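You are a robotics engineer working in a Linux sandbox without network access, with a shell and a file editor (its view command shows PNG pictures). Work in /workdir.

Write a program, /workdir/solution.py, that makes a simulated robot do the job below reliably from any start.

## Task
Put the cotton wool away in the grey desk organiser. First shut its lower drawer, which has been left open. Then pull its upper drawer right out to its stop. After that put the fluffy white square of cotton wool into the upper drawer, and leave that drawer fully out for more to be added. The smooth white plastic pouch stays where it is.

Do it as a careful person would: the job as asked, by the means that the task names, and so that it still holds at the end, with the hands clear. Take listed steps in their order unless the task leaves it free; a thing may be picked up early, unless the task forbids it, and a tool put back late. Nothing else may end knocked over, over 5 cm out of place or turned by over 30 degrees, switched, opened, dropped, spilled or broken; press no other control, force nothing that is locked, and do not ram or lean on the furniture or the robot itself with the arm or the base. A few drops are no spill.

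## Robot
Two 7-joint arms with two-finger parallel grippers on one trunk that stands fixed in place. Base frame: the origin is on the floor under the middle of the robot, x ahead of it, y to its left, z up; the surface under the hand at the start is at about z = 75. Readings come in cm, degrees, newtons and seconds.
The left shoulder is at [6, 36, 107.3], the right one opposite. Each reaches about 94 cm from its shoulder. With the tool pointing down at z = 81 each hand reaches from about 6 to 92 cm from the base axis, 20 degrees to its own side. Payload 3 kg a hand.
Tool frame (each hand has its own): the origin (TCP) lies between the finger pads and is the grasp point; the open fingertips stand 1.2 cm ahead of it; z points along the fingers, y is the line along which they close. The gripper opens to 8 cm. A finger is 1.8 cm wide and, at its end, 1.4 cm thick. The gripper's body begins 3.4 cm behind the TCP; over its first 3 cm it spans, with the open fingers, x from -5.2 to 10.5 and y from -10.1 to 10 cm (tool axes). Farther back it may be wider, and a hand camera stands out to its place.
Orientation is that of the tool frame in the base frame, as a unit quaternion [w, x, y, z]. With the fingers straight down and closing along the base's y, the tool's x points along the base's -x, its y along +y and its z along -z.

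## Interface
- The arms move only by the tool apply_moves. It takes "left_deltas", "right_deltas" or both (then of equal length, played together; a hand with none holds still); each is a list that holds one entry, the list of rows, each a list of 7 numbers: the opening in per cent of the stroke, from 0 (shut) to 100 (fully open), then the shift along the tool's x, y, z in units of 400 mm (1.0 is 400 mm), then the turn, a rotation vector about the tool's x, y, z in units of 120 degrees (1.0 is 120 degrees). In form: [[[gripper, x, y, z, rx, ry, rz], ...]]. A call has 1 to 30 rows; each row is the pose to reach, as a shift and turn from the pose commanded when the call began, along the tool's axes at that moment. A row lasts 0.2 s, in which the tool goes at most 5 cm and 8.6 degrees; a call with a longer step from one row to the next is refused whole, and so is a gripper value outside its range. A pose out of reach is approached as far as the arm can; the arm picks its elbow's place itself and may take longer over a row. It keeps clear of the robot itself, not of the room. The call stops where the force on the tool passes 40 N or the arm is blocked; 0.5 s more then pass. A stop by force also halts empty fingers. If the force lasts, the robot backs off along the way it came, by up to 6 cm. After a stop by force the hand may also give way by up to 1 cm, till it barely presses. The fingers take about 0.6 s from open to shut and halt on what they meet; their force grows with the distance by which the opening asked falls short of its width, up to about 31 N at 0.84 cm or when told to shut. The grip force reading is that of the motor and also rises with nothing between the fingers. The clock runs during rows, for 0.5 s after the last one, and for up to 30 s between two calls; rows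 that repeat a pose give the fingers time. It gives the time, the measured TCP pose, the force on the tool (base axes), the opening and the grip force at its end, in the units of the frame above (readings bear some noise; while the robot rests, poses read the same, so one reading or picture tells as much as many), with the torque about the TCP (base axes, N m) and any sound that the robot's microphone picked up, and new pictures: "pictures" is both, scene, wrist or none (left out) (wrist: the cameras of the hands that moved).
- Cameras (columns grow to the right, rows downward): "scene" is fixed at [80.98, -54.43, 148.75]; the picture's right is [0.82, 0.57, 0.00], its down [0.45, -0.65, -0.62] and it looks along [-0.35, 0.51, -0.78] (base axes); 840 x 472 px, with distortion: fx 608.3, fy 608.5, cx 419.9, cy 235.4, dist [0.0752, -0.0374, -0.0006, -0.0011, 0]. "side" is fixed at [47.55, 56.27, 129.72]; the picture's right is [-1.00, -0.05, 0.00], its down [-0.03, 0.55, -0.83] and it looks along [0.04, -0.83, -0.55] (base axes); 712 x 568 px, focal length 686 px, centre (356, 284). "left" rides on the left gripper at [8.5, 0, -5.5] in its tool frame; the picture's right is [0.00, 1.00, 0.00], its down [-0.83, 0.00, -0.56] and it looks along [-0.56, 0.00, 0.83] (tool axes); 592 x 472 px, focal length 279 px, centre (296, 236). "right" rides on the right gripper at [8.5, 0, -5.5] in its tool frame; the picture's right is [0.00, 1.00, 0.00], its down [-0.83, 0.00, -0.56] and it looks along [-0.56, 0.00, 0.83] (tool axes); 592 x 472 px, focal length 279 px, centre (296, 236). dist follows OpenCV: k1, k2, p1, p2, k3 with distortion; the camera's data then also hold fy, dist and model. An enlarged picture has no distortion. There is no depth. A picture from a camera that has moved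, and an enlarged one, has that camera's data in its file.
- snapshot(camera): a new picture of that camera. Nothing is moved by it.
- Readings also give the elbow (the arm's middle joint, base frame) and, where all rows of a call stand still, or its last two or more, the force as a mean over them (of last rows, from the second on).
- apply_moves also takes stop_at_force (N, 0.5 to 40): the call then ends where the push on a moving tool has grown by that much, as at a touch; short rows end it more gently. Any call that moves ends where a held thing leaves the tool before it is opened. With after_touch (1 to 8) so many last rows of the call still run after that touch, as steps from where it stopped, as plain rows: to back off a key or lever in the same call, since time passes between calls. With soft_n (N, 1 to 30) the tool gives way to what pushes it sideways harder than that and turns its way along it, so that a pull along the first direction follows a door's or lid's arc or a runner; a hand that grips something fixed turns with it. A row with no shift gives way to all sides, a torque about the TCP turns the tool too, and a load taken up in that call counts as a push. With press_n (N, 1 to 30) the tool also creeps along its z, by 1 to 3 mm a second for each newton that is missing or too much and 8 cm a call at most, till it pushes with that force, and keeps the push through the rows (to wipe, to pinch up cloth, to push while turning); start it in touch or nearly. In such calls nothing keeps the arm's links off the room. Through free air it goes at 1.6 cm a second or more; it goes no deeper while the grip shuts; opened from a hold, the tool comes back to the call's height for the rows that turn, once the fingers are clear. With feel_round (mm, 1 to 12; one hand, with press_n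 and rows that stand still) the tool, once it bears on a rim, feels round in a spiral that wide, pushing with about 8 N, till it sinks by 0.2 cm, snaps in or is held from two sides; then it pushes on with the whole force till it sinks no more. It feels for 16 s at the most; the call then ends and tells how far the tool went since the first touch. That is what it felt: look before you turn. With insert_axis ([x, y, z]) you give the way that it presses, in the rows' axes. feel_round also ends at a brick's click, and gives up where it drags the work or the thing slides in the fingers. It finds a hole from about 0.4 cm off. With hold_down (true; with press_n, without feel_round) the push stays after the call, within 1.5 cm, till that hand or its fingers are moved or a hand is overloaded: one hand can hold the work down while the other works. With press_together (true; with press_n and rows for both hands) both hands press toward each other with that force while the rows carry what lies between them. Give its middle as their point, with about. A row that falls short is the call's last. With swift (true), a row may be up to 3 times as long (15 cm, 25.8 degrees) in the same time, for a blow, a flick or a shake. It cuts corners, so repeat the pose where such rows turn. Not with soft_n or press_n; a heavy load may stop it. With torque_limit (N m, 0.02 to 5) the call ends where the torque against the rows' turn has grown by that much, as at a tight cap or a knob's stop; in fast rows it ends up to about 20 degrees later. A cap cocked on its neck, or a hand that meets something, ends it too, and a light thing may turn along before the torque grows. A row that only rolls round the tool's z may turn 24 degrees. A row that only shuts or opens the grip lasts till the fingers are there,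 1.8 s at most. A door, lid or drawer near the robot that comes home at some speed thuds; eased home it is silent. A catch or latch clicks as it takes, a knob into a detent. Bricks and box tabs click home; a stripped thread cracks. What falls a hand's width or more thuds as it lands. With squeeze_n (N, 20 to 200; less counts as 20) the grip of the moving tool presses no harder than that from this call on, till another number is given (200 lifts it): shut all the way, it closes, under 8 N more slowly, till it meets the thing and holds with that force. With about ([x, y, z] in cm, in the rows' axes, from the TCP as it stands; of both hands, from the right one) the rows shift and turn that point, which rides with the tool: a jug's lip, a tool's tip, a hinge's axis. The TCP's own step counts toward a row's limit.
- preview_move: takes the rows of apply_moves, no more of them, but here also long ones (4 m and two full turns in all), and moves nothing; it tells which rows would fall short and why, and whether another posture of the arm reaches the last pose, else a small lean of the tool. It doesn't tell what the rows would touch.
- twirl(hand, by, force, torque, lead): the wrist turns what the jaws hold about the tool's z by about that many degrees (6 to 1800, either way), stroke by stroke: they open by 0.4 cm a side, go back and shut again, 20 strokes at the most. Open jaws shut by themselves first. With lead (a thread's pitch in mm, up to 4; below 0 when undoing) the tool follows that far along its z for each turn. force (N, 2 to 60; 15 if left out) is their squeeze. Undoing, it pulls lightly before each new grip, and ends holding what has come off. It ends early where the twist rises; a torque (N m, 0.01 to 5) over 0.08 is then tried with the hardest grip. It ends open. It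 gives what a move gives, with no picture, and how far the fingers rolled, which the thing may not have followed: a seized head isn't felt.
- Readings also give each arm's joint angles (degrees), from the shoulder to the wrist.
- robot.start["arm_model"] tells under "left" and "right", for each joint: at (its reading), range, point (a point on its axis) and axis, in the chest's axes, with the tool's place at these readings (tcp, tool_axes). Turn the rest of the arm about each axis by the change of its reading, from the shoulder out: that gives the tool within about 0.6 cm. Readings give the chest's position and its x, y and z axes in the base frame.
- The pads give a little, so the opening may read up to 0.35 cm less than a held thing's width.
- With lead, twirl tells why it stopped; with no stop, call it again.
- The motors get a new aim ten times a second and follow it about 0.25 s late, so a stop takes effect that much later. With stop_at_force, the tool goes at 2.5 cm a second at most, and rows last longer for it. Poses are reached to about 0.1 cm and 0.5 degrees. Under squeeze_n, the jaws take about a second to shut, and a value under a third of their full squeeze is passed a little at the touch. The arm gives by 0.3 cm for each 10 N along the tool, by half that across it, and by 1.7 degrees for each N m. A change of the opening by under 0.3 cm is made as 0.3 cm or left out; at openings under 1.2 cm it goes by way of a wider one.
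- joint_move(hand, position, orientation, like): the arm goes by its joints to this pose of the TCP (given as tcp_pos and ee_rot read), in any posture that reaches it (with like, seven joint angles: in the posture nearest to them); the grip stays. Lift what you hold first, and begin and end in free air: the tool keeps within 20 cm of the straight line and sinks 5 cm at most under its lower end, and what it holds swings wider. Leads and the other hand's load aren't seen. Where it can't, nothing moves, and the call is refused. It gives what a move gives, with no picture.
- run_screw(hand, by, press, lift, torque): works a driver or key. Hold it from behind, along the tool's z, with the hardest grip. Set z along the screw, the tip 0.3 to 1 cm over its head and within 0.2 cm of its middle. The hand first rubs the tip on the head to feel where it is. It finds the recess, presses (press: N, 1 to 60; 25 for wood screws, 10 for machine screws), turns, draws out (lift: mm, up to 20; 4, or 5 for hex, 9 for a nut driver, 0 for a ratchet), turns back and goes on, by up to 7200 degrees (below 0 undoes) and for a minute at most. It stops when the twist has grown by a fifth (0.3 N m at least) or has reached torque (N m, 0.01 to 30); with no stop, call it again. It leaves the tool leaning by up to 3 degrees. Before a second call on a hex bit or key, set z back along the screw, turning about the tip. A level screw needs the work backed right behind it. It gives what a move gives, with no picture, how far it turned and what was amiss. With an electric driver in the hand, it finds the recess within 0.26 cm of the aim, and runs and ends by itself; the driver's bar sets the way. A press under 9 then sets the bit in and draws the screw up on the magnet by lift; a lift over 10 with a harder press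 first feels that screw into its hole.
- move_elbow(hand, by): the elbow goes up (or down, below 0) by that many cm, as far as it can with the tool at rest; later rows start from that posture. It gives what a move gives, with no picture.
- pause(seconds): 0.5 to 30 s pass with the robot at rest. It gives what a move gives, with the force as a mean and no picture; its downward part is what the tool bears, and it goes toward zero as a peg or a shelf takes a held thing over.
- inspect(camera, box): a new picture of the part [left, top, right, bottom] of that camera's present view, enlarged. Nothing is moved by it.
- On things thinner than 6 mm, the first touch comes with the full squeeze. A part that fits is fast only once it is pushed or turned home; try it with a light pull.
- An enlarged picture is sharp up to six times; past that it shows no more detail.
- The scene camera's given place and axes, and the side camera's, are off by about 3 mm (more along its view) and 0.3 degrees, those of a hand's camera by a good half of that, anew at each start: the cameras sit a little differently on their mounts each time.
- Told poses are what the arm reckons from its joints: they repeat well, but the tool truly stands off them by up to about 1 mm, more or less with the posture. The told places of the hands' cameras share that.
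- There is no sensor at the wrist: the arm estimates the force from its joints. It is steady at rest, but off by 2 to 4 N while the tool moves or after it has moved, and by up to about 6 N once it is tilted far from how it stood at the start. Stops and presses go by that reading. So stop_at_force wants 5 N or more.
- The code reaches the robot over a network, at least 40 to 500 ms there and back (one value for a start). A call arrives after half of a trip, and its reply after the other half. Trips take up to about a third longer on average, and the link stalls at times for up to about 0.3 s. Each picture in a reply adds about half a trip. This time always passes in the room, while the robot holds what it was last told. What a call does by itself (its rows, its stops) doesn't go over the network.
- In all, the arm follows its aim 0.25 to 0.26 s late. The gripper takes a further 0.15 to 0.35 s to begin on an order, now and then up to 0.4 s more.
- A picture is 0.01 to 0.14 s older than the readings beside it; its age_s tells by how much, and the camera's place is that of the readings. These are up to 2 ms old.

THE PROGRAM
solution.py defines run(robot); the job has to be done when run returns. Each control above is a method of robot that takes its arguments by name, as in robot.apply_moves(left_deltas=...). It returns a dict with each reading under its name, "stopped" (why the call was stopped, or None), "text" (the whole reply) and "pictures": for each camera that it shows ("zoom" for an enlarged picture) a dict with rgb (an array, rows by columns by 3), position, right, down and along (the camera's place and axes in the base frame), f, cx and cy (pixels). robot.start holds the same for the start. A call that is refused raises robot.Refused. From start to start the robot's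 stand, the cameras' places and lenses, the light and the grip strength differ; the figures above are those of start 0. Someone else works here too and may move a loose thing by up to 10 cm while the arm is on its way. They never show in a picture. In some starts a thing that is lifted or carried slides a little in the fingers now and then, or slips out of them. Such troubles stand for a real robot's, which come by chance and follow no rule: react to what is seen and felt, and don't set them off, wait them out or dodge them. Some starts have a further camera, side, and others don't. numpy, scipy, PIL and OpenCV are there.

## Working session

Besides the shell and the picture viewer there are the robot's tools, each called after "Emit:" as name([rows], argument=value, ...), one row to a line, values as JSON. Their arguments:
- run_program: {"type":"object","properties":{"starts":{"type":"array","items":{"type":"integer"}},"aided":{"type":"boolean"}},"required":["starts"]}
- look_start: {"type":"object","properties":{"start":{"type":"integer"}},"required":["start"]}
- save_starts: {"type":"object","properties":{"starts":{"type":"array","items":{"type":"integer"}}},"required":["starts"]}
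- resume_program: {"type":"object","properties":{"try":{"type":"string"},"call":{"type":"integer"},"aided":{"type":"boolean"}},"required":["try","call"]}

Start 0 reads:
t: 0.0
left_tcp_pos: [48.02, 6.81, 100.06]
left_ee_rot: [0.0, 0.0, 1.0, 0.0]
left_contact_force: [0.0, 0.0, 0.0]
left_wrist_torque: [0.0, 0.0, 0.0]
left_finger_gap: 8.01
left_grip_force: 0.1
left_joint angles: [29.9, -1.2, 4.9, 131.1, 0.1, 50.1, 34.7]
left_elbow: [12.19, 31.61, 139.12]
right_tcp_pos: [48.76, -39.2, 96.85]
right_ee_rot: [0.0, 0.0, 1.0, 0.0]
right_contact_force: [0.0, 0.0, 0.0]
right_wrist_torque: [0.0, 0.0, 0.0]
right_finger_gap: 8.01
right_grip_force: 0.0
right_joint angles: [-4.3, -11.5, 0.0, 148.3, 0.0, 43.1, -4.3]
right_elbow: [7.79, -36.1, 139.91]
chest position: [0.0, 0.02, 107.3]
chest axes: [[1.0, 0.0, 0.0], [0.0, 1.0, 0.0], [0.0, 0.0, 1.0]]
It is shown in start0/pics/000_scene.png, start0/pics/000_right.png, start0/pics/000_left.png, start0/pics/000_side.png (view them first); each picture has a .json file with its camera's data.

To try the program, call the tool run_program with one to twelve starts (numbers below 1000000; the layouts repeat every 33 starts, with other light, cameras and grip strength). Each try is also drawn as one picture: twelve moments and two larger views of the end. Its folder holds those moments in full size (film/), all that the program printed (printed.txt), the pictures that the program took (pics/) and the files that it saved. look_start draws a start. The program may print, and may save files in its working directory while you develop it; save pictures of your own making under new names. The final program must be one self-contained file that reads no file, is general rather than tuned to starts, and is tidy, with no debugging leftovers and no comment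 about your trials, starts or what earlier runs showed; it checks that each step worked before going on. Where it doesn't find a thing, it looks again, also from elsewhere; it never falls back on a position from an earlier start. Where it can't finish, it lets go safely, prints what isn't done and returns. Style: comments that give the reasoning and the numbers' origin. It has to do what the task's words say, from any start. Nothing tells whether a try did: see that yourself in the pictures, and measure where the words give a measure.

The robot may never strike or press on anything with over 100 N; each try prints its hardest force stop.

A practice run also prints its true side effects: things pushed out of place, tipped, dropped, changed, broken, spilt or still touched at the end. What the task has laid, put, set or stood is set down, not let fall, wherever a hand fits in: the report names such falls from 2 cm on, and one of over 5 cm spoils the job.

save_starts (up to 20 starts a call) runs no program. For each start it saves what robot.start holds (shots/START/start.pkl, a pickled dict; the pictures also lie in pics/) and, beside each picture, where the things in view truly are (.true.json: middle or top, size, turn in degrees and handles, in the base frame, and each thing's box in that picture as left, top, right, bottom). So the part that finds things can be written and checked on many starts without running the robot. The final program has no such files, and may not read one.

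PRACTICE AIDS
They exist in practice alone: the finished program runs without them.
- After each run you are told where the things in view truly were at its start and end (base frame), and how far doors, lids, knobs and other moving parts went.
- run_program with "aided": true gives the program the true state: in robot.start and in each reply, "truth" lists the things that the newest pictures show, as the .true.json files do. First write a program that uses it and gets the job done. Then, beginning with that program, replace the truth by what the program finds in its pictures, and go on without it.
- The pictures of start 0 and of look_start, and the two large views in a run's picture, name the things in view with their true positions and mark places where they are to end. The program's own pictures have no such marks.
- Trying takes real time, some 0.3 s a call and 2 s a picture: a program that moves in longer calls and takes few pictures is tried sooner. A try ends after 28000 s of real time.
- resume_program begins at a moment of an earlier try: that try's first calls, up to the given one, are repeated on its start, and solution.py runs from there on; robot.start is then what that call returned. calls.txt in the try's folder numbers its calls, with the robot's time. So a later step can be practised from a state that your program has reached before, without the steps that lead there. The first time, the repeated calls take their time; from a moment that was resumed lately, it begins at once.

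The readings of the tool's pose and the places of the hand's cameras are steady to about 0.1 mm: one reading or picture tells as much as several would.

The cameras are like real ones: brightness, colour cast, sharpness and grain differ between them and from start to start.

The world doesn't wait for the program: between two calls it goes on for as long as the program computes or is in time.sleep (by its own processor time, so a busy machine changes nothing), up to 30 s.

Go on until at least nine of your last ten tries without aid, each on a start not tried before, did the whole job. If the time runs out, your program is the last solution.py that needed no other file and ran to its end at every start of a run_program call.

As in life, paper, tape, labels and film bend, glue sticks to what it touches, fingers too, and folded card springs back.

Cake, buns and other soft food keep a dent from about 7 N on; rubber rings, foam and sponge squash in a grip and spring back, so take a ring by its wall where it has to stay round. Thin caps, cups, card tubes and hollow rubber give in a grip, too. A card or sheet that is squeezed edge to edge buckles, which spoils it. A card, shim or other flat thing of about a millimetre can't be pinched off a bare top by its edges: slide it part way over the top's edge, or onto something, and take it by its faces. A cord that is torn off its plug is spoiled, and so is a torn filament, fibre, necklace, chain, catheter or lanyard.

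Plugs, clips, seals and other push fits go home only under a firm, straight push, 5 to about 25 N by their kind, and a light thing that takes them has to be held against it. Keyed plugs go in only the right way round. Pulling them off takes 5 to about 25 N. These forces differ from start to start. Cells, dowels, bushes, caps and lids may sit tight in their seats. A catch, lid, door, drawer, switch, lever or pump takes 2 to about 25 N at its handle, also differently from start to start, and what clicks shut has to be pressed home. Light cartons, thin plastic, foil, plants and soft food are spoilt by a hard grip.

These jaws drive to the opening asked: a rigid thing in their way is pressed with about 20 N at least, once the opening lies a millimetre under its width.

```bash
cd /workdir; ls -R . | head -50; cat start0/pics/*.json; nproc; python3 -V; pip list 2>/dev/null
```

```text
.:
pics
start0

./pics:

./start0:
pics

./start0/pics:
000_left.json
000_left.png
000_right.json
000_right.png
000_scene.json
000_scene.png
000_side.json
000_side.png
{"position": [39.47, 6.84, 105.53], "right": [-0.0007, 1.0, 0.0006], "down": [0.8269, 0.0003, 0.5624], "along": [0.5624, 0.0009, -0.8269], "f": 279.3, "cx": 296.0, "cy": 236.0, "age_s": 0.134}{"position": [40.2, -39.19, 102.44], "right": [-0.0017, 1.0, 0.0006], "down": [0.8269, 0.0011, 0.5623], "along": [0.5622, 0.0015, -0.8269], "f": 279.3, "cx": 296.0, "cy": 236.0, "age_s": 0.118}{"position": [80.98, -54.43, 148.75], "right": [0.8231, 0.5678, 0.0], "down": [0.4457, -0.646, -0.6197], "along": [-0.3519, 0.5101, -0.7849], "f": 608.3, "cx": 419.9, "cy": 235.4, "fy": 608.5, "dist": [0.0752, -0.0374, -0.0006, -0.0011, 0], "model": "radial", "age_s": 0.132}{"position": [47.55, 56.27, 129.72], "right": [-0.999, -0.0457, 0.0], "down": [-0.0253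, 0.5528, -0.8329], "along": [0.0381, -0.832, -0.5534], "f": 685.7, "cx": 356.0, "cy": 284.0, "age_s": 0.116}2
Python 3.13.15
```

View /workdir/start0/pics/000_scene.png

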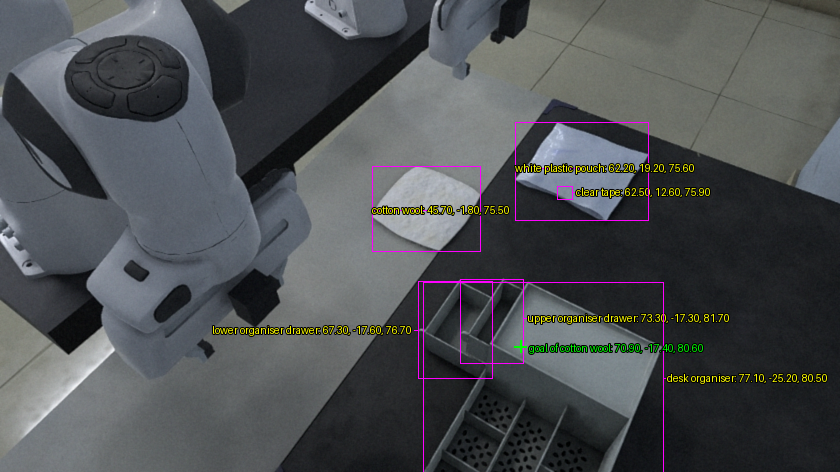

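View /workdir/start0/pics/000_right.png

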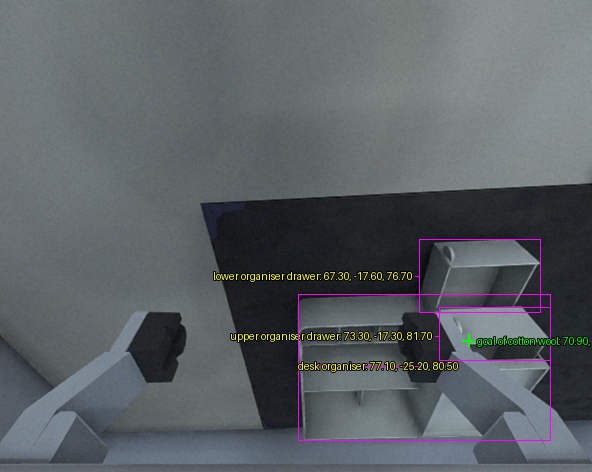

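View /workdir/start0/pics/000_left.png

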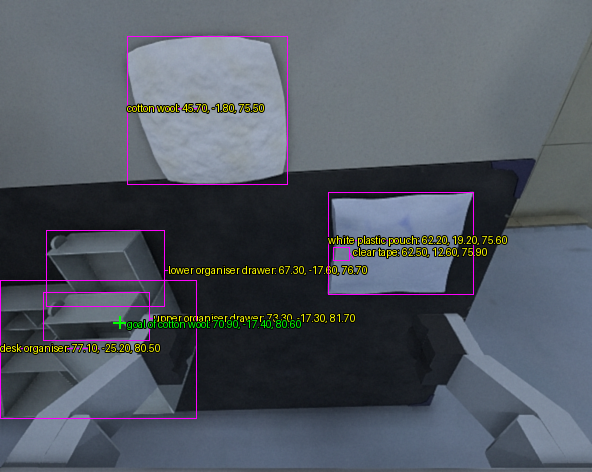

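View /workdir/start0/pics/000_side.png

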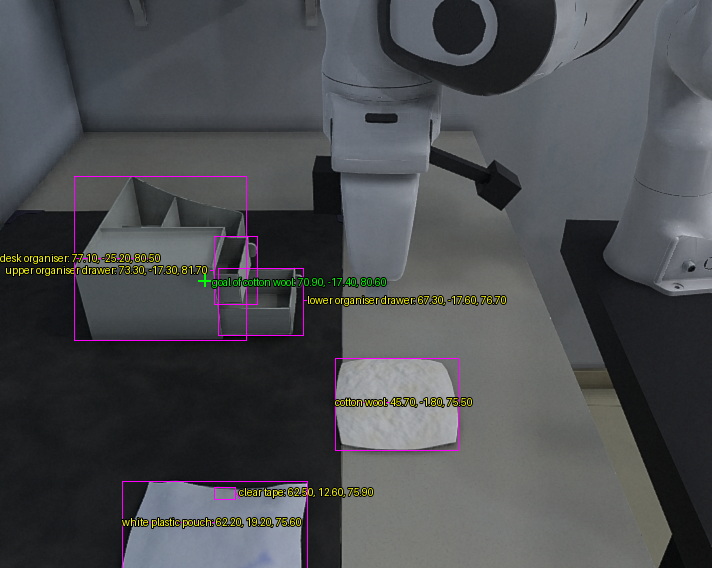

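Emit:
save_starts(starts=[0,1,2,3,4,5,6,7,8,9,10,11,12,13,14,15,16,17,18,19])

```text
shots/0: start.pkl, pics/000_scene.true.json, pics/000_right.true.json, pics/000_left.true.json, pics/000_side.true.json
shots/1: start.pkl, pics/000_scene.true.json, pics/000_right.true.json, pics/000_left.true.json, pics/000_side.true.json
shots/2: start.pkl, pics/000_scene.true.json, pics/000_right.true.json, pics/000_left.true.json, pics/000_side.true.json
shots/3: start.pkl, pics/000_scene.true.json, pics/000_right.true.json, pics/000_left.true.json, pics/000_side.true.json
shots/4: start.pkl, pics/000_scene.true.json, pics/000_right.true.json, pics/000_left.true.json, pics/000_side.true.json
shots/5: start.pkl, pics/000_scene.true.json, pics/000_right.true.json, pics/000_left.true.json, pics/000_side.true.json
shots/6: start.pkl, pics/000_scene.true.json, pics/000_right.true.json, pics/000_left.true.json, pics/000_side.true.json
shots/7: start.pkl, pics/000_scene.true.json, pics/000_right.true.json, pics/000_left.true.json, pics/000_side.true.json
shots/8: start.pkl, pics/000_scene.true.json, pics/000_right.true.json, pics/000_left.true.json, pics/000_side.true.json
shots/9: start.pkl, pics/000_scene.true.json, pics/000_right.true.json, pics/000_left.true.json, pics/000_side.true.json
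shots/10: start.pkl, pics/000_scene.true.json, pics/000_right.true.json, pics/000_left.true.json, pics/000_side.true.json
shots/11: start.pkl, pics/000_scene.true.json, pics/000_right.true.json, pics/000_left.true.json, pics/000_side.true.json
shots/12: start.pkl, pics/000_scene.true.json, pics/000_right.true.json, pics/000_left.true.json, pics/000_side.true.json
shots/13: start.pkl, pics/000_scene.true.json, pics/000_right.true.json, pics/000_left.true.json, pics/000_side.true.json
shots/14: start.pkl, pics/000_scene.true.json, pics/000_right.true.json, pics/000_left.true.json, pics/000_side.true.json
shots/15: start.pkl, pics/000_scene.true.json, pics/000_right.true.json, pics/000_left.true.json, pics/000_side.true.json
shots/16: start.pkl, pics/000_scene.true.json, pics/000_right.true.json, pics/000_left.true.json
shots/17: start.pkl, pics/000_scene.true.json, pics/000_right.true.json, pics/000_left.true.json, pics/000_side.true.json
shots/18: start.pkl, pics/000_scene.true.json, pics/000_right.true.json, pics/000_left.true.json, pics/000_side.true.json
shots/19: start.pkl, pics/000_scene.true.json, pics/000_right.true.json, pics/000_left.true.json, pics/000_side.true.json
```

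```bash
cd /workdir; ls shots/0/pics; cat shots/0/pics/000_scene.true.json; echo; cat shots/1/pics/000_scene.true.json; python3 -c "
import pickle
d=pickle.load(open('shots/0/start.pkl','rb'))
for k,v in d.items():
    if k=='pictures':
        for c,p in v.items(): print(c,{a:(b if a!='rgb' else b.shape) for a,b in p.items()})
    else: print(k,v)
import cv2,scipy,numpy;print(cv2.__version__,scipy.__version__,numpy.__version__)
"; python3 -c "import matplotlib"; python3 -c "import torch"; python3 -c "import sklearn"; free -g
```

```text
000_left.json
000_left.png
000_left.true.json
000_right.json
000_right.png
000_right.true.json
000_scene.json
000_scene.png
000_scene.true.json
000_side.json
000_side.png
000_side.true.json
{"time_s": 0.0, "things": [{"name": "lower organiser drawer", "centre": [67.3, -17.6, 76.7], "handles": [[58.9, -22.2, 77.9]], "moves": "slides", "axis": [-1.0, -0.06, 0.0], "now": 9.0, "shut_open": [0.0, 13.0], "box": [418, 281, 492, 378]}, {"name": "upper organiser drawer", "centre": [73.3, -17.3, 81.7], "handles": [[64.9, -21.9, 82.9]], "moves": "slides", "axis": [-1.0, -0.06, 0.0], "now": 3.0, "shut_open": [0.0, 13.0], "box": [460, 279, 523, 363]}, {"name": "cotton wool", "centre": [45.7, -1.8, 75.5], "corners": [[52.3, -8.1, 75.2], [51.5, 5.1, 75.2], [39.3, 4.3, 75.2], [40.0, -8.7, 75.3]], "top_z": 75.7, "own_corners": [[39.3, 4.3, 75.2], [40.0, -8.7, 75.3], [52.3, -8.1, 75.2], [51.5, 5.1, 75.2]], "lies_open": 1.0, "box": [372, 166, 480, 251]}, {"name": "upper organiser drawer inside", "top": [73.4, -17.3, 80.6], "size": [8.7, 15.6], "yaw": -87.0}, {"name": "clear tape", "centre": [62.5, 12.6, 75.9], "corners": [[63.4, 13.5, 76.2], [61.5, 13.5, 76.2], [61.6, 11.7, 75.6], [63.5, 11.6, 75.6]], "top_z": 76.2, "box": [557, 186, 572, 199]}, {"name":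 "white plastic pouch", "centre": [62.2, 19.2, 75.6], "corners": [[69.9, 11.5, 75.6], [69.5, 28.2, 75.6], [54.3, 26.9, 75.6], [55.0, 11.0, 75.7]], "top_z": 76.5, "box": [515, 122, 648, 220]}, {"name": "desk organiser", "centre": [77.1, -25.2, 80.5], "size": [26.4, 16.7, 11.0], "yaw": -87.0, "tilt": 0, "foot_top_z": [75.0, 86.0], "box": [423, 282, 663, 475]}]}
{"time_s": 0.0, "things": [{"name": "lower organiser drawer", "centre": [63.7, -16.3, 76.7], "handles": [[54.8, -20.0, 77.9]], "moves": "slides", "axis": [-1.0, 0.05, 0.0], "now": 9.0, "shut_open": [0.0, 13.0], "box": [438, 301, 532, 378]}, {"name": "upper organiser drawer", "centre": [69.7, -16.6, 81.7], "handles": [[60.8, -20.3, 82.9]], "moves": "slides", "axis": [-1.0, 0.05, 0.0], "now": 3.0, "shut_open": [0.0, 13.0], "box": [476, 267, 536, 336]}, {"name": "cotton wool", "centre": [43.9, 1.8, 75.5], "corners": [[49.8, -5.2, 75.2], [50.4, 8.0, 75.2], [38.2, 8.5, 75.2], [37.5, -4.5, 75.3]], "top_z": 75.7, "own_corners": [[38.2, 8.5, 75.2], [37.5, -4.5, 75.3], [49.8, -5.2, 75.2], [50.4, 8.0, 75.2]], "lies_open": 1.0, "box": [273, 282, 380, 356]}, {"name": "upper organiser drawer inside", "top": [69.8, -16.6, 80.6], "size": [8.7, 15.6], "yaw": -93.0}, {"name": "clear tape", "centre": [62.2, 14.2, 75.9], "corners": [[63.2, 15.1, 76.2], [61.3, 15.3, 76.2], [61.2, 13.4, 75.6], [63.0, 13.2, 75.6]], "top_z": 76.2, "box": [384, 235, 397, 246]}, {"name": "white plastic pouch", "centre": [62.6, 20.9, 75.6], "corners": [[69.4, 12.3, 75.6], [70.8, 29.0, 75.6], [55.5, 29.4, 75.6], [54.6, 13.5, 75.7]], "top_z": 76.5, "box": [319, 195, 433, 257]}, {"name": "desk organiser", "centre": [72.6, -24.9, 80.5], "size": [26.4, 16.7, 11.0], "yaw": -93.0, "tilt": 0, "foot_top_z": [75.0, 86.0], "box": [493, 230, 737, 445]}]}stopped None
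text t: 0.0
left_tcp_pos: [48.02, 6.81, 100.06]
left_ee_rot: [0.0, 0.0, 1.0, 0.0]
left_contact_force: [0.0, 0.0, 0.0]
left_wrist_torque: [0.0, 0.0, 0.0]
left_finger_gap: 8.01
left_grip_force: 0.1
left_joint angles: [29.9, -1.2, 4.9, 131.1, 0.1, 50.1, 34.7]
left_elbow: [12.19, 31.61, 139.12]
right_tcp_pos: [48.76, -39.2, 96.85]
right_ee_rot: [0.0, 0.0, 1.0, 0.0]
right_contact_force: [0.0, 0.0, 0.0]
right_wrist_torque: [0.0, 0.0, 0.0]
right_finger_gap: 8.01
right_grip_force: 0.0
right_joint angles: [-4.3, -11.5, 0.0, 148.3, 0.0, 43.1, -4.3]
right_elbow: [7.79, -36.1, 139.91]
chest position: [0.0, 0.02, 107.3]
chest axes: [[1.0, 0.0, 0.0], [0.0, 1.0, 0.0], [0.0, 0.0, 1.0]]
t 0.0
left_tcp_pos [48.02, 6.81, 100.06]
left_ee_rot [0.0, 0.0, 1.0, 0.0]
left_contact_force [0.0, 0.0, 0.0]
left_wrist_torque [0.0, 0.0, 0.0]
left_finger_gap 8.01
left_grip_force 0.1
left_joint angles [29.9, -1.2, 4.9, 131.1, 0.1, 50.1, 34.7]
left_elbow [12.19, 31.61, 139.12]
right_tcp_pos [48.76, -39.2, 96.85]
right_ee_rot [0.0, 0.0, 1.0, 0.0]
right_contact_force [0.0, 0.0, 0.0]
right_wrist_torque [0.0, 0.0, 0.0]
right_finger_gap 8.01
right_grip_force 0.0
right_joint angles [-4.3, -11.5, 0.0, 148.3, 0.0, 43.1, -4.3]
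right_elbow [7.79, -36.1, 139.91]
chest position [0.0, 0.02, 107.3]
chest axes [[1.0, 0.0, 0.0], [0.0, 1.0, 0.0], [0.0, 0.0, 1.0]]
scene {'position': array([ 80.98, -54.43, 148.75]), 'right': array([0.8231, 0.5678, 0.    ]), 'down': array([ 0.4457, -0.646 , -0.6197]), 'along': array([-0.3519,  0.5101, -0.7849]), 'f': 608.3, 'cx': 419.9, 'cy': 235.4, 'fy': 608.5, 'dist': array([ 0.0752, -0.0374, -0.0006, -0.0011,  0.    ]), 'model': 'radial', 'age_s': 0.132, 'rgb': (472, 840, 3)}
right {'position': array([ 40.2 , -39.19, 102.44]), 'right': array([-1.7e-03,  1.0e+00,  6.0e-04]), 'down': array([0.8269, 0.0011, 0.5623]), 'along': array([ 0.5622,  0.0015, -0.8269]), 'f': 279.3, 'cx': 296.0, 'cy': 236.0, 'age_s': 0.118, 'rgb': (472, 592, 3)}
left {'position': array([ 39.47,   6.84, 105.53]), 'right': array([-7.e-04,  1.e+00,  6.e-04]), 'down': array([8.269e-01, 3.000e-04, 5.624e-01]), 'along': array([ 0.5624,  0.0009, -0.8269]), 'f': 279.3, 'cx': 296.0, 'cy': 236.0, 'age_s': 0.134, 'rgb': (472, 592, 3)}
side {'position': array([ 47.55,  56.27, 129.72]), 'right': array([-0.999 , -0.0457,  0.    ]), 'down': array([-0.0253,  0.5528, -0.8329]), 'along': array([ 0.0381, -0.832 , -0.5534]), 'f': 685.7, 'cx': 356.0, 'cy': 284.0, 'age_s': 0.116, 'rgb': (568, 712, 3)}
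arm_model {'left': {'at': [29.85, -1.16, 4.92, 131.06, 0.14, 50.08, 34.69], 'range': [[-164.0, 164.0], [-99.0, 99.0], [-164.0, 164.0], [6.0, 174.0], [-164.0, 164.0], [-33.0, 179.0], [-209.0, 119.0]], 'point': [[6.0, 36.0, 0.0], [6.0, 36.0, 0.0], [5.45, 36.32, 31.59], [12.22, 31.61, 31.76], [40.78, 11.82, 13.45], [40.78, 11.82, 13.45], [48.02, 6.81, 2.75]], 'axis': [[0.0, 0.0, -1.0], [0.4978, 0.8673, 0.0], [0.0175, -0.01, -0.9998], [0.5703, 0.8215, 0.0017], [-0.6307, 0.4365, 0.6416], [0.569, 0.8224, -0.0002], [-0.0001, 0.0003, 1.0]], 'slides': [False, False, False, False, False, False, False], 'tcp': [48.02, 6.81, -7.25], 'tool_axes': [[-1.0, -0.0002, -0.0001], [-0.0002, 1.0, -0.0003], [0.0001, -0.0003, -1.0]]}, 'right': {'at': [-4.31, -11.46, 0.02, 148.32, -0.01, 43.14, -4.33], 'range': [[-164.0, 164.0], [-99.0, 99.0], [-164.0, 164.0], [6.0, 174.0], [-164.0, 164.0], [-33.0, 179.0], [-209.0, 119.0]], 'point': [[6.0, -36.0, 0.0], [6.0, -36.0, 0.0], [-0.26, -35.53, 30.97], [7.8, -36.13, 32.61], [39.99, -38.55, 10.23], [39.99, -38.55, 10.23], [48.77, -39.21, -0.46]], 'axis': [[0.0, 0.0, 1.0], [0.0751, 0.9972, 0.0], [-0.1982, 0.0149, 0.9801], [0.0748, 0.9972, -0.0001], [0.6819, -0.0512, -0.7296], [0.0747, 0.9972, -0.0002], [0.0002, -0.0002, -1.0]], 'slides': [False, False, False, False, False, False, False], 'tcp': [48.77, -39.21, -10.46], 'tool_axes': [[-1.0, -0.0008, -0.0002], [-0.0008, 1.0, -0.0002], [0.0002, -0.0002, -1.0]]}}
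4.12.0 1.16.1 2.3.5
               total        used        free      shared  buff/cache   available
Mem:               3           0           3           0           0           3
Swap:              0           0           0Traceback (most recent call last):
  File "<string>", line 1, in <module>
    import matplotlib
ModuleNotFoundError: No module named 'matplotlib'
Traceback (most recent call last):
  File "<string>", line 1, in <module>
    import torch
ModuleNotFoundError: No module named 'torch'
Traceback (most recent call last):
  File "<string>", line 1, in <module>
    import sklearn
ModuleNotFoundError: No module named 'sklearn'
```

Emit:
save_starts(starts=[20,21,22,23,24,25,26,27,28,29,30,31,32])

```text
shots/20: start.pkl, pics/000_scene.true.json, pics/000_right.true.json, pics/000_left.true.json, pics/000_side.true.json
shots/21: start.pkl, pics/000_scene.true.json, pics/000_right.true.json, pics/000_left.true.json, pics/000_side.true.json
shots/22: start.pkl, pics/000_scene.true.json, pics/000_right.true.json, pics/000_left.true.json, pics/000_side.true.json
shots/23: start.pkl, pics/000_scene.true.json, pics/000_right.true.json, pics/000_left.true.json, pics/000_side.true.json
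shots/24: start.pkl, pics/000_scene.true.json, pics/000_right.true.json, pics/000_left.true.json, pics/000_side.true.json
shots/25: start.pkl, pics/000_scene.true.json, pics/000_right.true.json, pics/000_left.true.json, pics/000_side.true.json
shots/26: start.pkl, pics/000_scene.true.json, pics/000_right.true.json, pics/000_left.true.json, pics/000_side.true.json
shots/27: start.pkl, pics/000_scene.true.json, pics/000_right.true.json, pics/000_left.true.json, pics/000_side.true.json
shots/28: start.pkl, pics/000_scene.true.json, pics/000_right.true.json, pics/000_left.true.json, pics/000_side.true.json
shots/29: start.pkl, pics/000_scene.true.json, pics/000_right.true.json, pics/000_left.true.json, pics/000_side.true.json
shots/30: start.pkl, pics/000_scene.true.json, pics/000_right.true.json, pics/000_left.true.json, pics/000_side.true.json
shots/31: start.pkl, pics/000_scene.true.json, pics/000_right.true.json, pics/000_left.true.json, pics/000_side.true.json
shots/32: start.pkl, pics/000_scene.true.json, pics/000_right.true.json, pics/000_left.true.json, pics/000_side.true.json
```

```bash
cd /workdir; mkdir -p dev; cat > dev/common.py <<'E'
import pickle,json,glob,numpy as np
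def load(s):
    d=pickle.load(open(f'/workdir/shots/{s}/start.pkl','rb'))
    T={}
    for f in glob.glob(f'/workdir/shots/{s}/pics/*.true.json'):
        for t in json.load(open(f))['things']: T[t['name']]=t
    return d,T
E
cat > dev/a.py <<'E'
from common import *
import cv2
ims=[]
for s in range(33):
    d,T=load(s)
    o=T['desk organiser'];c=T['cotton wool'];p=T.get('white plastic pouch');u=T['upper organiser drawer'];l=T['lower organiser drawer']
    cc=np.array(c['own_corners']);e=cc[2]-cc[1]
    print(s,'org',o['centre'],o['size'],o['yaw'],'dr',l['now'],u['now'],u['shut_open'],u['handles'],'cot',c['centre'],round(np.degrees(np.arctan2(e[1],e[0]))),np.linalg.norm(e).round(1),'p',p and p['centre'],'L',d['left_tcp_pos'],'R',d['right_tcp_pos'],d['chest position'],[k for k in T if k not in ('desk organiser','cotton wool','white plastic pouch','upper organiser drawer','lower organiser drawer','clear tape','upper organiser drawer inside')], 'side' in d['pictures'])
    ims.append(d['pictures'])
for cam in ['scene','left','right']:
  for k in range(3):
    t=[cv2.resize(ims[min(i,32)][cam]['rgb'],(500,281) if cam=='scene' else (444,354),interpolation=cv2.INTER_AREA) for i in range(k*12,k*12+12)]
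    n=3 if cam=='scene' else 4
    cv2.imwrite(f'/workdir/dev/m_{cam}{k}.png',np.vstack([np.hstack(t[i:i+n]) for i in range(0,12,n)])[...,::-1])
E
cd dev; python3 a.py
```

```text
0 org [77.1, -25.2, 80.5] [26.4, 16.7, 11.0] -87.0 dr 9.0 3.0 [0.0, 13.0] [[64.9, -21.9, 82.9]] cot [45.7, -1.8, 75.5] 3 12.3 p [62.2, 19.2, 75.6] L [48.02, 6.81, 100.06] R [48.76, -39.2, 96.85] [0.0, 0.02, 107.3] [] True
1 org [72.6, -24.9, 80.5] [26.4, 16.7, 11.0] -93.0 dr 9.0 3.0 [0.0, 13.0] [[60.8, -20.3, 82.9]] cot [43.9, 1.8, 75.5] -3 12.3 p [62.6, 20.9, 75.6] L [51.59, 10.86, 96.62] R [55.05, -42.86, 104.43] [0.0, -0.0, 107.3] [] True
2 org [76.5, -24.3, 80.5] [26.4, 16.7, 11.0] -84.0 dr 9.0 3.0 [0.0, 13.0] [[64.1, -21.6, 82.9]] cot [43.9, -2.6, 75.5] 6 12.4 p [59.2, 19.3, 75.6] L [48.33, 4.3, 100.81] R [49.93, -33.64, 105.99] [0.0, 0.0, 107.29] [] True
3 org [79.1, -22.7, 80.5] [26.4, 16.7, 11.0] -85.0 dr 9.0 3.0 [0.0, 13.0] [[66.8, -19.7, 82.9]] cot [47.1, -0.2, 75.5] 4 12.3 p [63.0, 21.3, 75.6] L [56.2, 11.69, 103.06] R [46.76, -34.91, 98.73] [-0.01, -0.01, 107.3] [] True
4 org [76.4, -30.8, 80.5] [26.4, 16.7, 11.0] -96.0 dr 9.0 3.0 [0.0, 13.0] [[64.9, -25.4, 82.9]] cot [49.4, -2.4, 75.5] -7 12.3 p [69.2, 15.5, 75.6] L [40.71, 5.01, 105.06] R [48.27, -35.37, 104.21] [-0.01, 0.0, 107.3] [] TrueTraceback (most recent call last):
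  File "/workdir/dev/a.py", line 6, in <module>
    o=T['desk organiser'];c=T['cotton wool'];p=T.get('white plastic pouch');u=T['upper organiser drawer'];l=T['lower organiser drawer']
      ~^^^^^^^^^^^^^^^^^^
KeyError: 'desk organiser'
```

```bash
cd /workdir/dev; cat > a.py <<'E'
from common import *
import cv2
ims=[]
for s in range(33):
    d,T=load(s)
    o=T.get('desk organiser',{});c=T['cotton wool'];p=T.get('white plastic pouch');u=T.get('upper organiser drawer',{});l=T.get('lower organiser drawer',{})
    cc=np.array(c['own_corners']);e=cc[2]-cc[1]
    print(s,'org',o.get('centre'),o.get('size'),o.get('yaw'),'dr',l.get('now'),u.get('now'),u.get('handles'),'cot',c['centre'],round(np.degrees(np.arctan2(e[1],e[0]))),np.linalg.norm(e).round(1),'p',p and p['centre'],'L',d['left_tcp_pos'],'R',d['right_tcp_pos'],[k for k in T if k not in ('desk organiser','cotton wool','white plastic pouch','upper organiser drawer','lower organiser drawer','clear tape','upper organiser drawer inside')], 'side' in d['pictures'])
    ims.append(d['pictures'])
for cam in ['scene','left','right']:
  for k in range(3):
    t=[cv2.resize(ims[min(i,32)][cam]['rgb'],(600,337) if cam=='scene' else (444,354),interpolation=cv2.INTER_AREA) for i in range(k*12,k*12+12)]
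    n=3 if cam=='scene' else 4
    cv2.imwrite(f'/workdir/dev/m_{cam}{k}.png',np.vstack([np.hstack(t[i:i+n]) for i in range(0,12,n)])[...,::-1])
E
python3 a.py
```

```text
0 org [77.1, -25.2, 80.5] [26.4, 16.7, 11.0] -87.0 dr 9.0 3.0 [[64.9, -21.9, 82.9]] cot [45.7, -1.8, 75.5] 3 12.3 p [62.2, 19.2, 75.6] L [48.02, 6.81, 100.06] R [48.76, -39.2, 96.85] [] True
1 org [72.6, -24.9, 80.5] [26.4, 16.7, 11.0] -93.0 dr 9.0 3.0 [[60.8, -20.3, 82.9]] cot [43.9, 1.8, 75.5] -3 12.3 p [62.6, 20.9, 75.6] L [51.59, 10.86, 96.62] R [55.05, -42.86, 104.43] [] True
2 org [76.5, -24.3, 80.5] [26.4, 16.7, 11.0] -84.0 dr 9.0 3.0 [[64.1, -21.6, 82.9]] cot [43.9, -2.6, 75.5] 6 12.4 p [59.2, 19.3, 75.6] L [48.33, 4.3, 100.81] R [49.93, -33.64, 105.99] [] True
3 org [79.1, -22.7, 80.5] [26.4, 16.7, 11.0] -85.0 dr 9.0 3.0 [[66.8, -19.7, 82.9]] cot [47.1, -0.2, 75.5] 4 12.3 p [63.0, 21.3, 75.6] L [56.2, 11.69, 103.06] R [46.76, -34.91, 98.73] [] True
4 org [76.4, -30.8, 80.5] [26.4, 16.7, 11.0] -96.0 dr 9.0 3.0 [[64.9, -25.4, 82.9]] cot [49.4, -2.4, 75.5] -7 12.3 p [69.2, 15.5, 75.6] L [40.71, 5.01, 105.06] R [48.27, -35.37, 104.21] [] True
5 org None None None dr 9.0 3.0 [[72.4, -18.9, 82.9]] cot [55.2, 2.8, 75.5] -2 12.3 p [73.5, 22.3, 75.6] L [59.89, 10.08, 105.83] R [44.22, -32.69, 102.45] [] True
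6 org [76.3, -26.7, 80.5] [26.4, 16.7, 11.0] -95.0 dr 9.0 3.0 [[64.7, -21.6, 82.9]] cot [48.8, 1.2, 75.5] -6 12.3 p [68.2, 19.5, 75.6] L [48.05, 6.85, 99.7] R [44.8, -25.75, 104.12] [] True
7 org [79.9, -21.8, 80.5] [26.4, 16.7, 11.0] -84.0 dr 9.0 3.0 [[67.5, -19.1, 82.9]] cot [47.3, 0.0, 75.5] 6 12.3 p [62.7, 21.8, 75.6] L [64.46, 11.41, 102.16] R [45.15, -30.8, 106.04] [] True
8 org [70.1, -25.1, 80.5] [26.4, 16.7, 11.0] -91.0 dr 9.0 3.0 [[58.1, -20.9, 82.9]] cot [40.5, 0.5, 75.5] -1 12.3 p [58.5, 20.3, 75.6] L [56.07, 13.21, 99.01] R [52.31, -37.59, 102.79] [] True
9 org [71.7, -32.4, 80.5] [26.4, 16.7, 11.0] -92.0 dr 9.0 3.0 [[59.9, -27.9, 82.9]] cot [42.6, -6.2, 75.5] -2 12.3 p [60.9, 13.3, 75.6] L [48.38, 3.79, 102.17] R [50.03, -37.51, 106.15] [] True
10 org [73.9, -20.7, 80.5] [26.4, 16.7, 11.0] -90.0 dr 9.0 3.0 [[61.9, -16.6, 82.9]] cot [44.1, 4.7, 75.5] -1 12.3 p [61.9, 24.6, 75.6] L [52.98, 19.55, 102.23] R [55.88, -32.32, 102.01] [] True
11 org [84.4, -26.5, 80.5] [26.4, 16.7, 11.0] -84.0 dr 9.0 3.0 [[72.1, -23.7, 82.9]] cot [52.0, -4.5, 75.5] 6 12.4 p [67.5, 17.2, 75.6] L [40.74, 4.87, 106.35] R [51.27, -31.77, 100.89] [] True
12 org [82.3, -27.8, 80.5] [26.4, 16.7, 11.0] -93.0 dr 9.0 3.0 [[70.6, -23.1, 82.9]] cot [53.8, -1.0, 75.5] -4 12.3 p [72.6, 18.1, 75.6] L [65.19, 17.96, 101.03] R [42.33, -29.15, 97.03] [] True
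13 org [71.1, -22.4, 80.5] [26.4, 16.7, 11.0] -92.0 dr 9.0 3.0 [[59.2, -17.9, 82.9]] cot [41.9, 3.7, 75.5] -2 12.3 p [60.2, 23.2, 75.6] L [48.07, 6.32, 96.9] R [49.0, -26.63, 106.01] [] True
14 org [79.6, -22.3, 80.5] [26.4, 16.7, 11.0] -85.0 dr 9.0 3.0 [[67.3, -19.3, 82.9]] cot [47.6, 0.1, 75.5] 5 12.3 p [63.4, 21.7, 75.6] L [60.18, 17.88, 96.25] R [59.11, -33.6, 105.99] [] True
15 org [73.3, -27.6, 80.5] [26.4, 16.7, 11.0] -89.0 dr 9.0 3.0 [[61.3, -23.8, 82.9]] cot [42.8, -3.1, 75.5] 1 12.3 p [60.0, 17.4, 75.6] L [58.59, 2.16, 105.47] R [40.53, -33.14, 106.14] [] True
16 org [72.4, -20.9, 80.5] [26.4, 16.7, 11.0] -90.0 dr 9.0 3.0 [[60.4, -16.8, 82.9]] cot [42.4, 4.3, 75.5] 0 12.3 p [60.0, 24.4, 75.6] L [47.78, 8.41, 103.5] R [52.4, -27.64, 106.94] [] False
17 org [76.4, -22.7, 80.5] [26.4, 16.7, 11.0] -86.0 dr 9.0 3.0 [[64.2, -19.5, 82.9]] cot [44.8, 0.4, 75.5] 4 12.3 p [61.0, 21.6, 75.6] L [53.88, 9.45, 97.83] R [52.68, -30.35, 97.35] [] True
18 org [73.4, -28.6, 80.5] [26.4, 16.7, 11.0] -91.0 dr 9.0 3.0 [[61.5, -24.3, 82.9]] cot [43.9, -2.9, 75.5] -1 12.3 p [62.0, 16.8, 75.6] L [65.35, 13.44, 103.61] R [46.18, -34.75, 97.63] [] True
19 org [73.2, -22.8, 80.5] [26.4, 16.7, 11.0] -87.0 dr 9.0 3.0 [[61.0, -19.4, 82.9]] cot [41.8, 0.6, 75.5] 3 12.3 p [58.3, 21.7, 75.6] L [65.38, 16.1, 103.82] R [47.78, -34.24, 105.91] [] True
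20 org [74.8, -27.8, 80.5] [26.4, 16.7, 11.0] -96.0 dr 9.0 3.0 [[63.3, -22.6, 82.9]] cot [47.5, 0.2, 75.5] -6 12.3 p [67.0, 18.4, 75.6] L [47.94, 7.41, 97.36] R [49.94, -37.54, 106.0] [] True
21 org [72.9, -26.5, 80.5] [26.4, 16.7, 11.0] -89.0 dr 9.0 3.0 [[60.9, -22.6, 82.9]] cot [42.7, -1.7, 75.5] 0 12.3 p [60.1, 18.6, 75.6] L [57.57, 13.13, 103.05] R [50.36, -33.45, 104.51] [] True
22 org [77.2, -20.7, 80.5] [26.4, 16.7, 11.0] -90.0 dr 9.0 3.0 [[65.2, -16.6, 82.9]] cot [47.2, 4.5, 75.5] 0 12.3 p [64.9, 24.6, 75.6] L [55.88, 19.84, 101.16] R [54.17, -33.86, 102.78] [] True
23 org [76.2, -28.2, 80.5] [26.4, 16.7, 11.0] -95.0 dr 9.0 3.0 [[64.6, -23.1, 82.9]] cot [48.5, -0.5, 75.5] -6 12.3 p [67.8, 17.9, 75.6] L [62.87, 12.05, 99.54] R [49.68, -32.07, 102.74] [] True
24 org [73.3, -22.8, 80.5] [26.4, 16.7, 11.0] -89.0 dr 9.0 3.0 [[61.3, -19.1, 82.9]] cot [42.7, 1.5, 75.5] 1 12.3 p [59.8, 22.0, 75.6] L [63.86, 18.35, 98.9] R [46.67, -30.05, 96.15] [] True
25 org [80.4, -26.1, 80.5] [26.4, 16.7, 11.0] -88.0 dr 9.0 3.0 [[68.3, -22.5, 82.9]] cot [49.5, -2.1, 75.5] 2 12.3 p [66.3, 18.7, 75.6] L [64.11, 16.27, 96.97] R [46.83, -34.66, 98.98] [] True
26 org [71.4, -28.5, 80.5] [26.4, 16.7, 11.0] -93.0 dr 9.0 3.0 [[59.7, -23.7, 82.9]] cot [42.9, -1.6, 75.5] -4 12.3 p [61.7, 17.4, 75.6] L [48.36, 4.21, 98.97] R [48.57, -39.36, 103.43] [] True
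27 org [73.5, -28.8, 80.5] [26.4, 16.7, 11.0] -96.0 dr 9.0 3.0 [[62.0, -23.4, 82.9]] cot [46.5, -0.4, 75.5] -7 12.3 p [66.3, 17.6, 75.6] L [68.37, 4.53, 97.55] R [45.23, -37.38, 99.83] [] True
28 org [74.2, -25.6, 80.5] [26.4, 16.7, 11.0] -93.0 dr 9.0 3.0 [[62.5, -21.0, 82.9]] cot [45.5, 1.0, 75.5] -3 12.3 p [64.2, 20.1, 75.6] L [40.65, 5.61, 104.92] R [52.53, -32.79, 99.71] [] True
29 org [73.6, -32.6, 80.5] [26.4, 16.7, 11.0] -94.0 dr 9.0 3.0 [[61.9, -27.8, 82.9]] cot [45.2, -5.6, 75.5] -4 12.3 p [64.1, 13.3, 75.6] L [48.36, 3.82, 97.93] R [55.15, -42.83, 99.02] [] True
30 org [73.0, -24.7, 80.5] [26.4, 16.7, 11.0] -89.0 dr 9.0 3.0 [[60.9, -20.9, 82.9]] cot [42.4, -0.3, 75.5] 1 12.4 p [59.5, 20.2, 75.6] L [64.42, 11.43, 100.65] R [53.71, -40.92, 100.12] [] True
31 org [76.8, -26.3, 80.5] [26.4, 16.7, 11.0] -84.0 dr 9.0 3.0 [[64.4, -23.7, 82.9]] cot [44.2, -4.7, 75.5] 6 12.4 p [59.4, 17.2, 75.6] L [63.05, 14.27, 103.79] R [46.09, -36.4, 106.94] [] True
32 org [78.4, -24.9, 80.5] [26.4, 16.7, 11.0] -86.0 dr 9.0 3.0 [[66.2, -21.8, 82.9]] cot [46.7, -2.0, 75.5] 4 12.2 p [62.8, 19.3, 75.6] L [64.54, 14.77, 100.4] R [59.05, -36.4, 104.09] [] True
```

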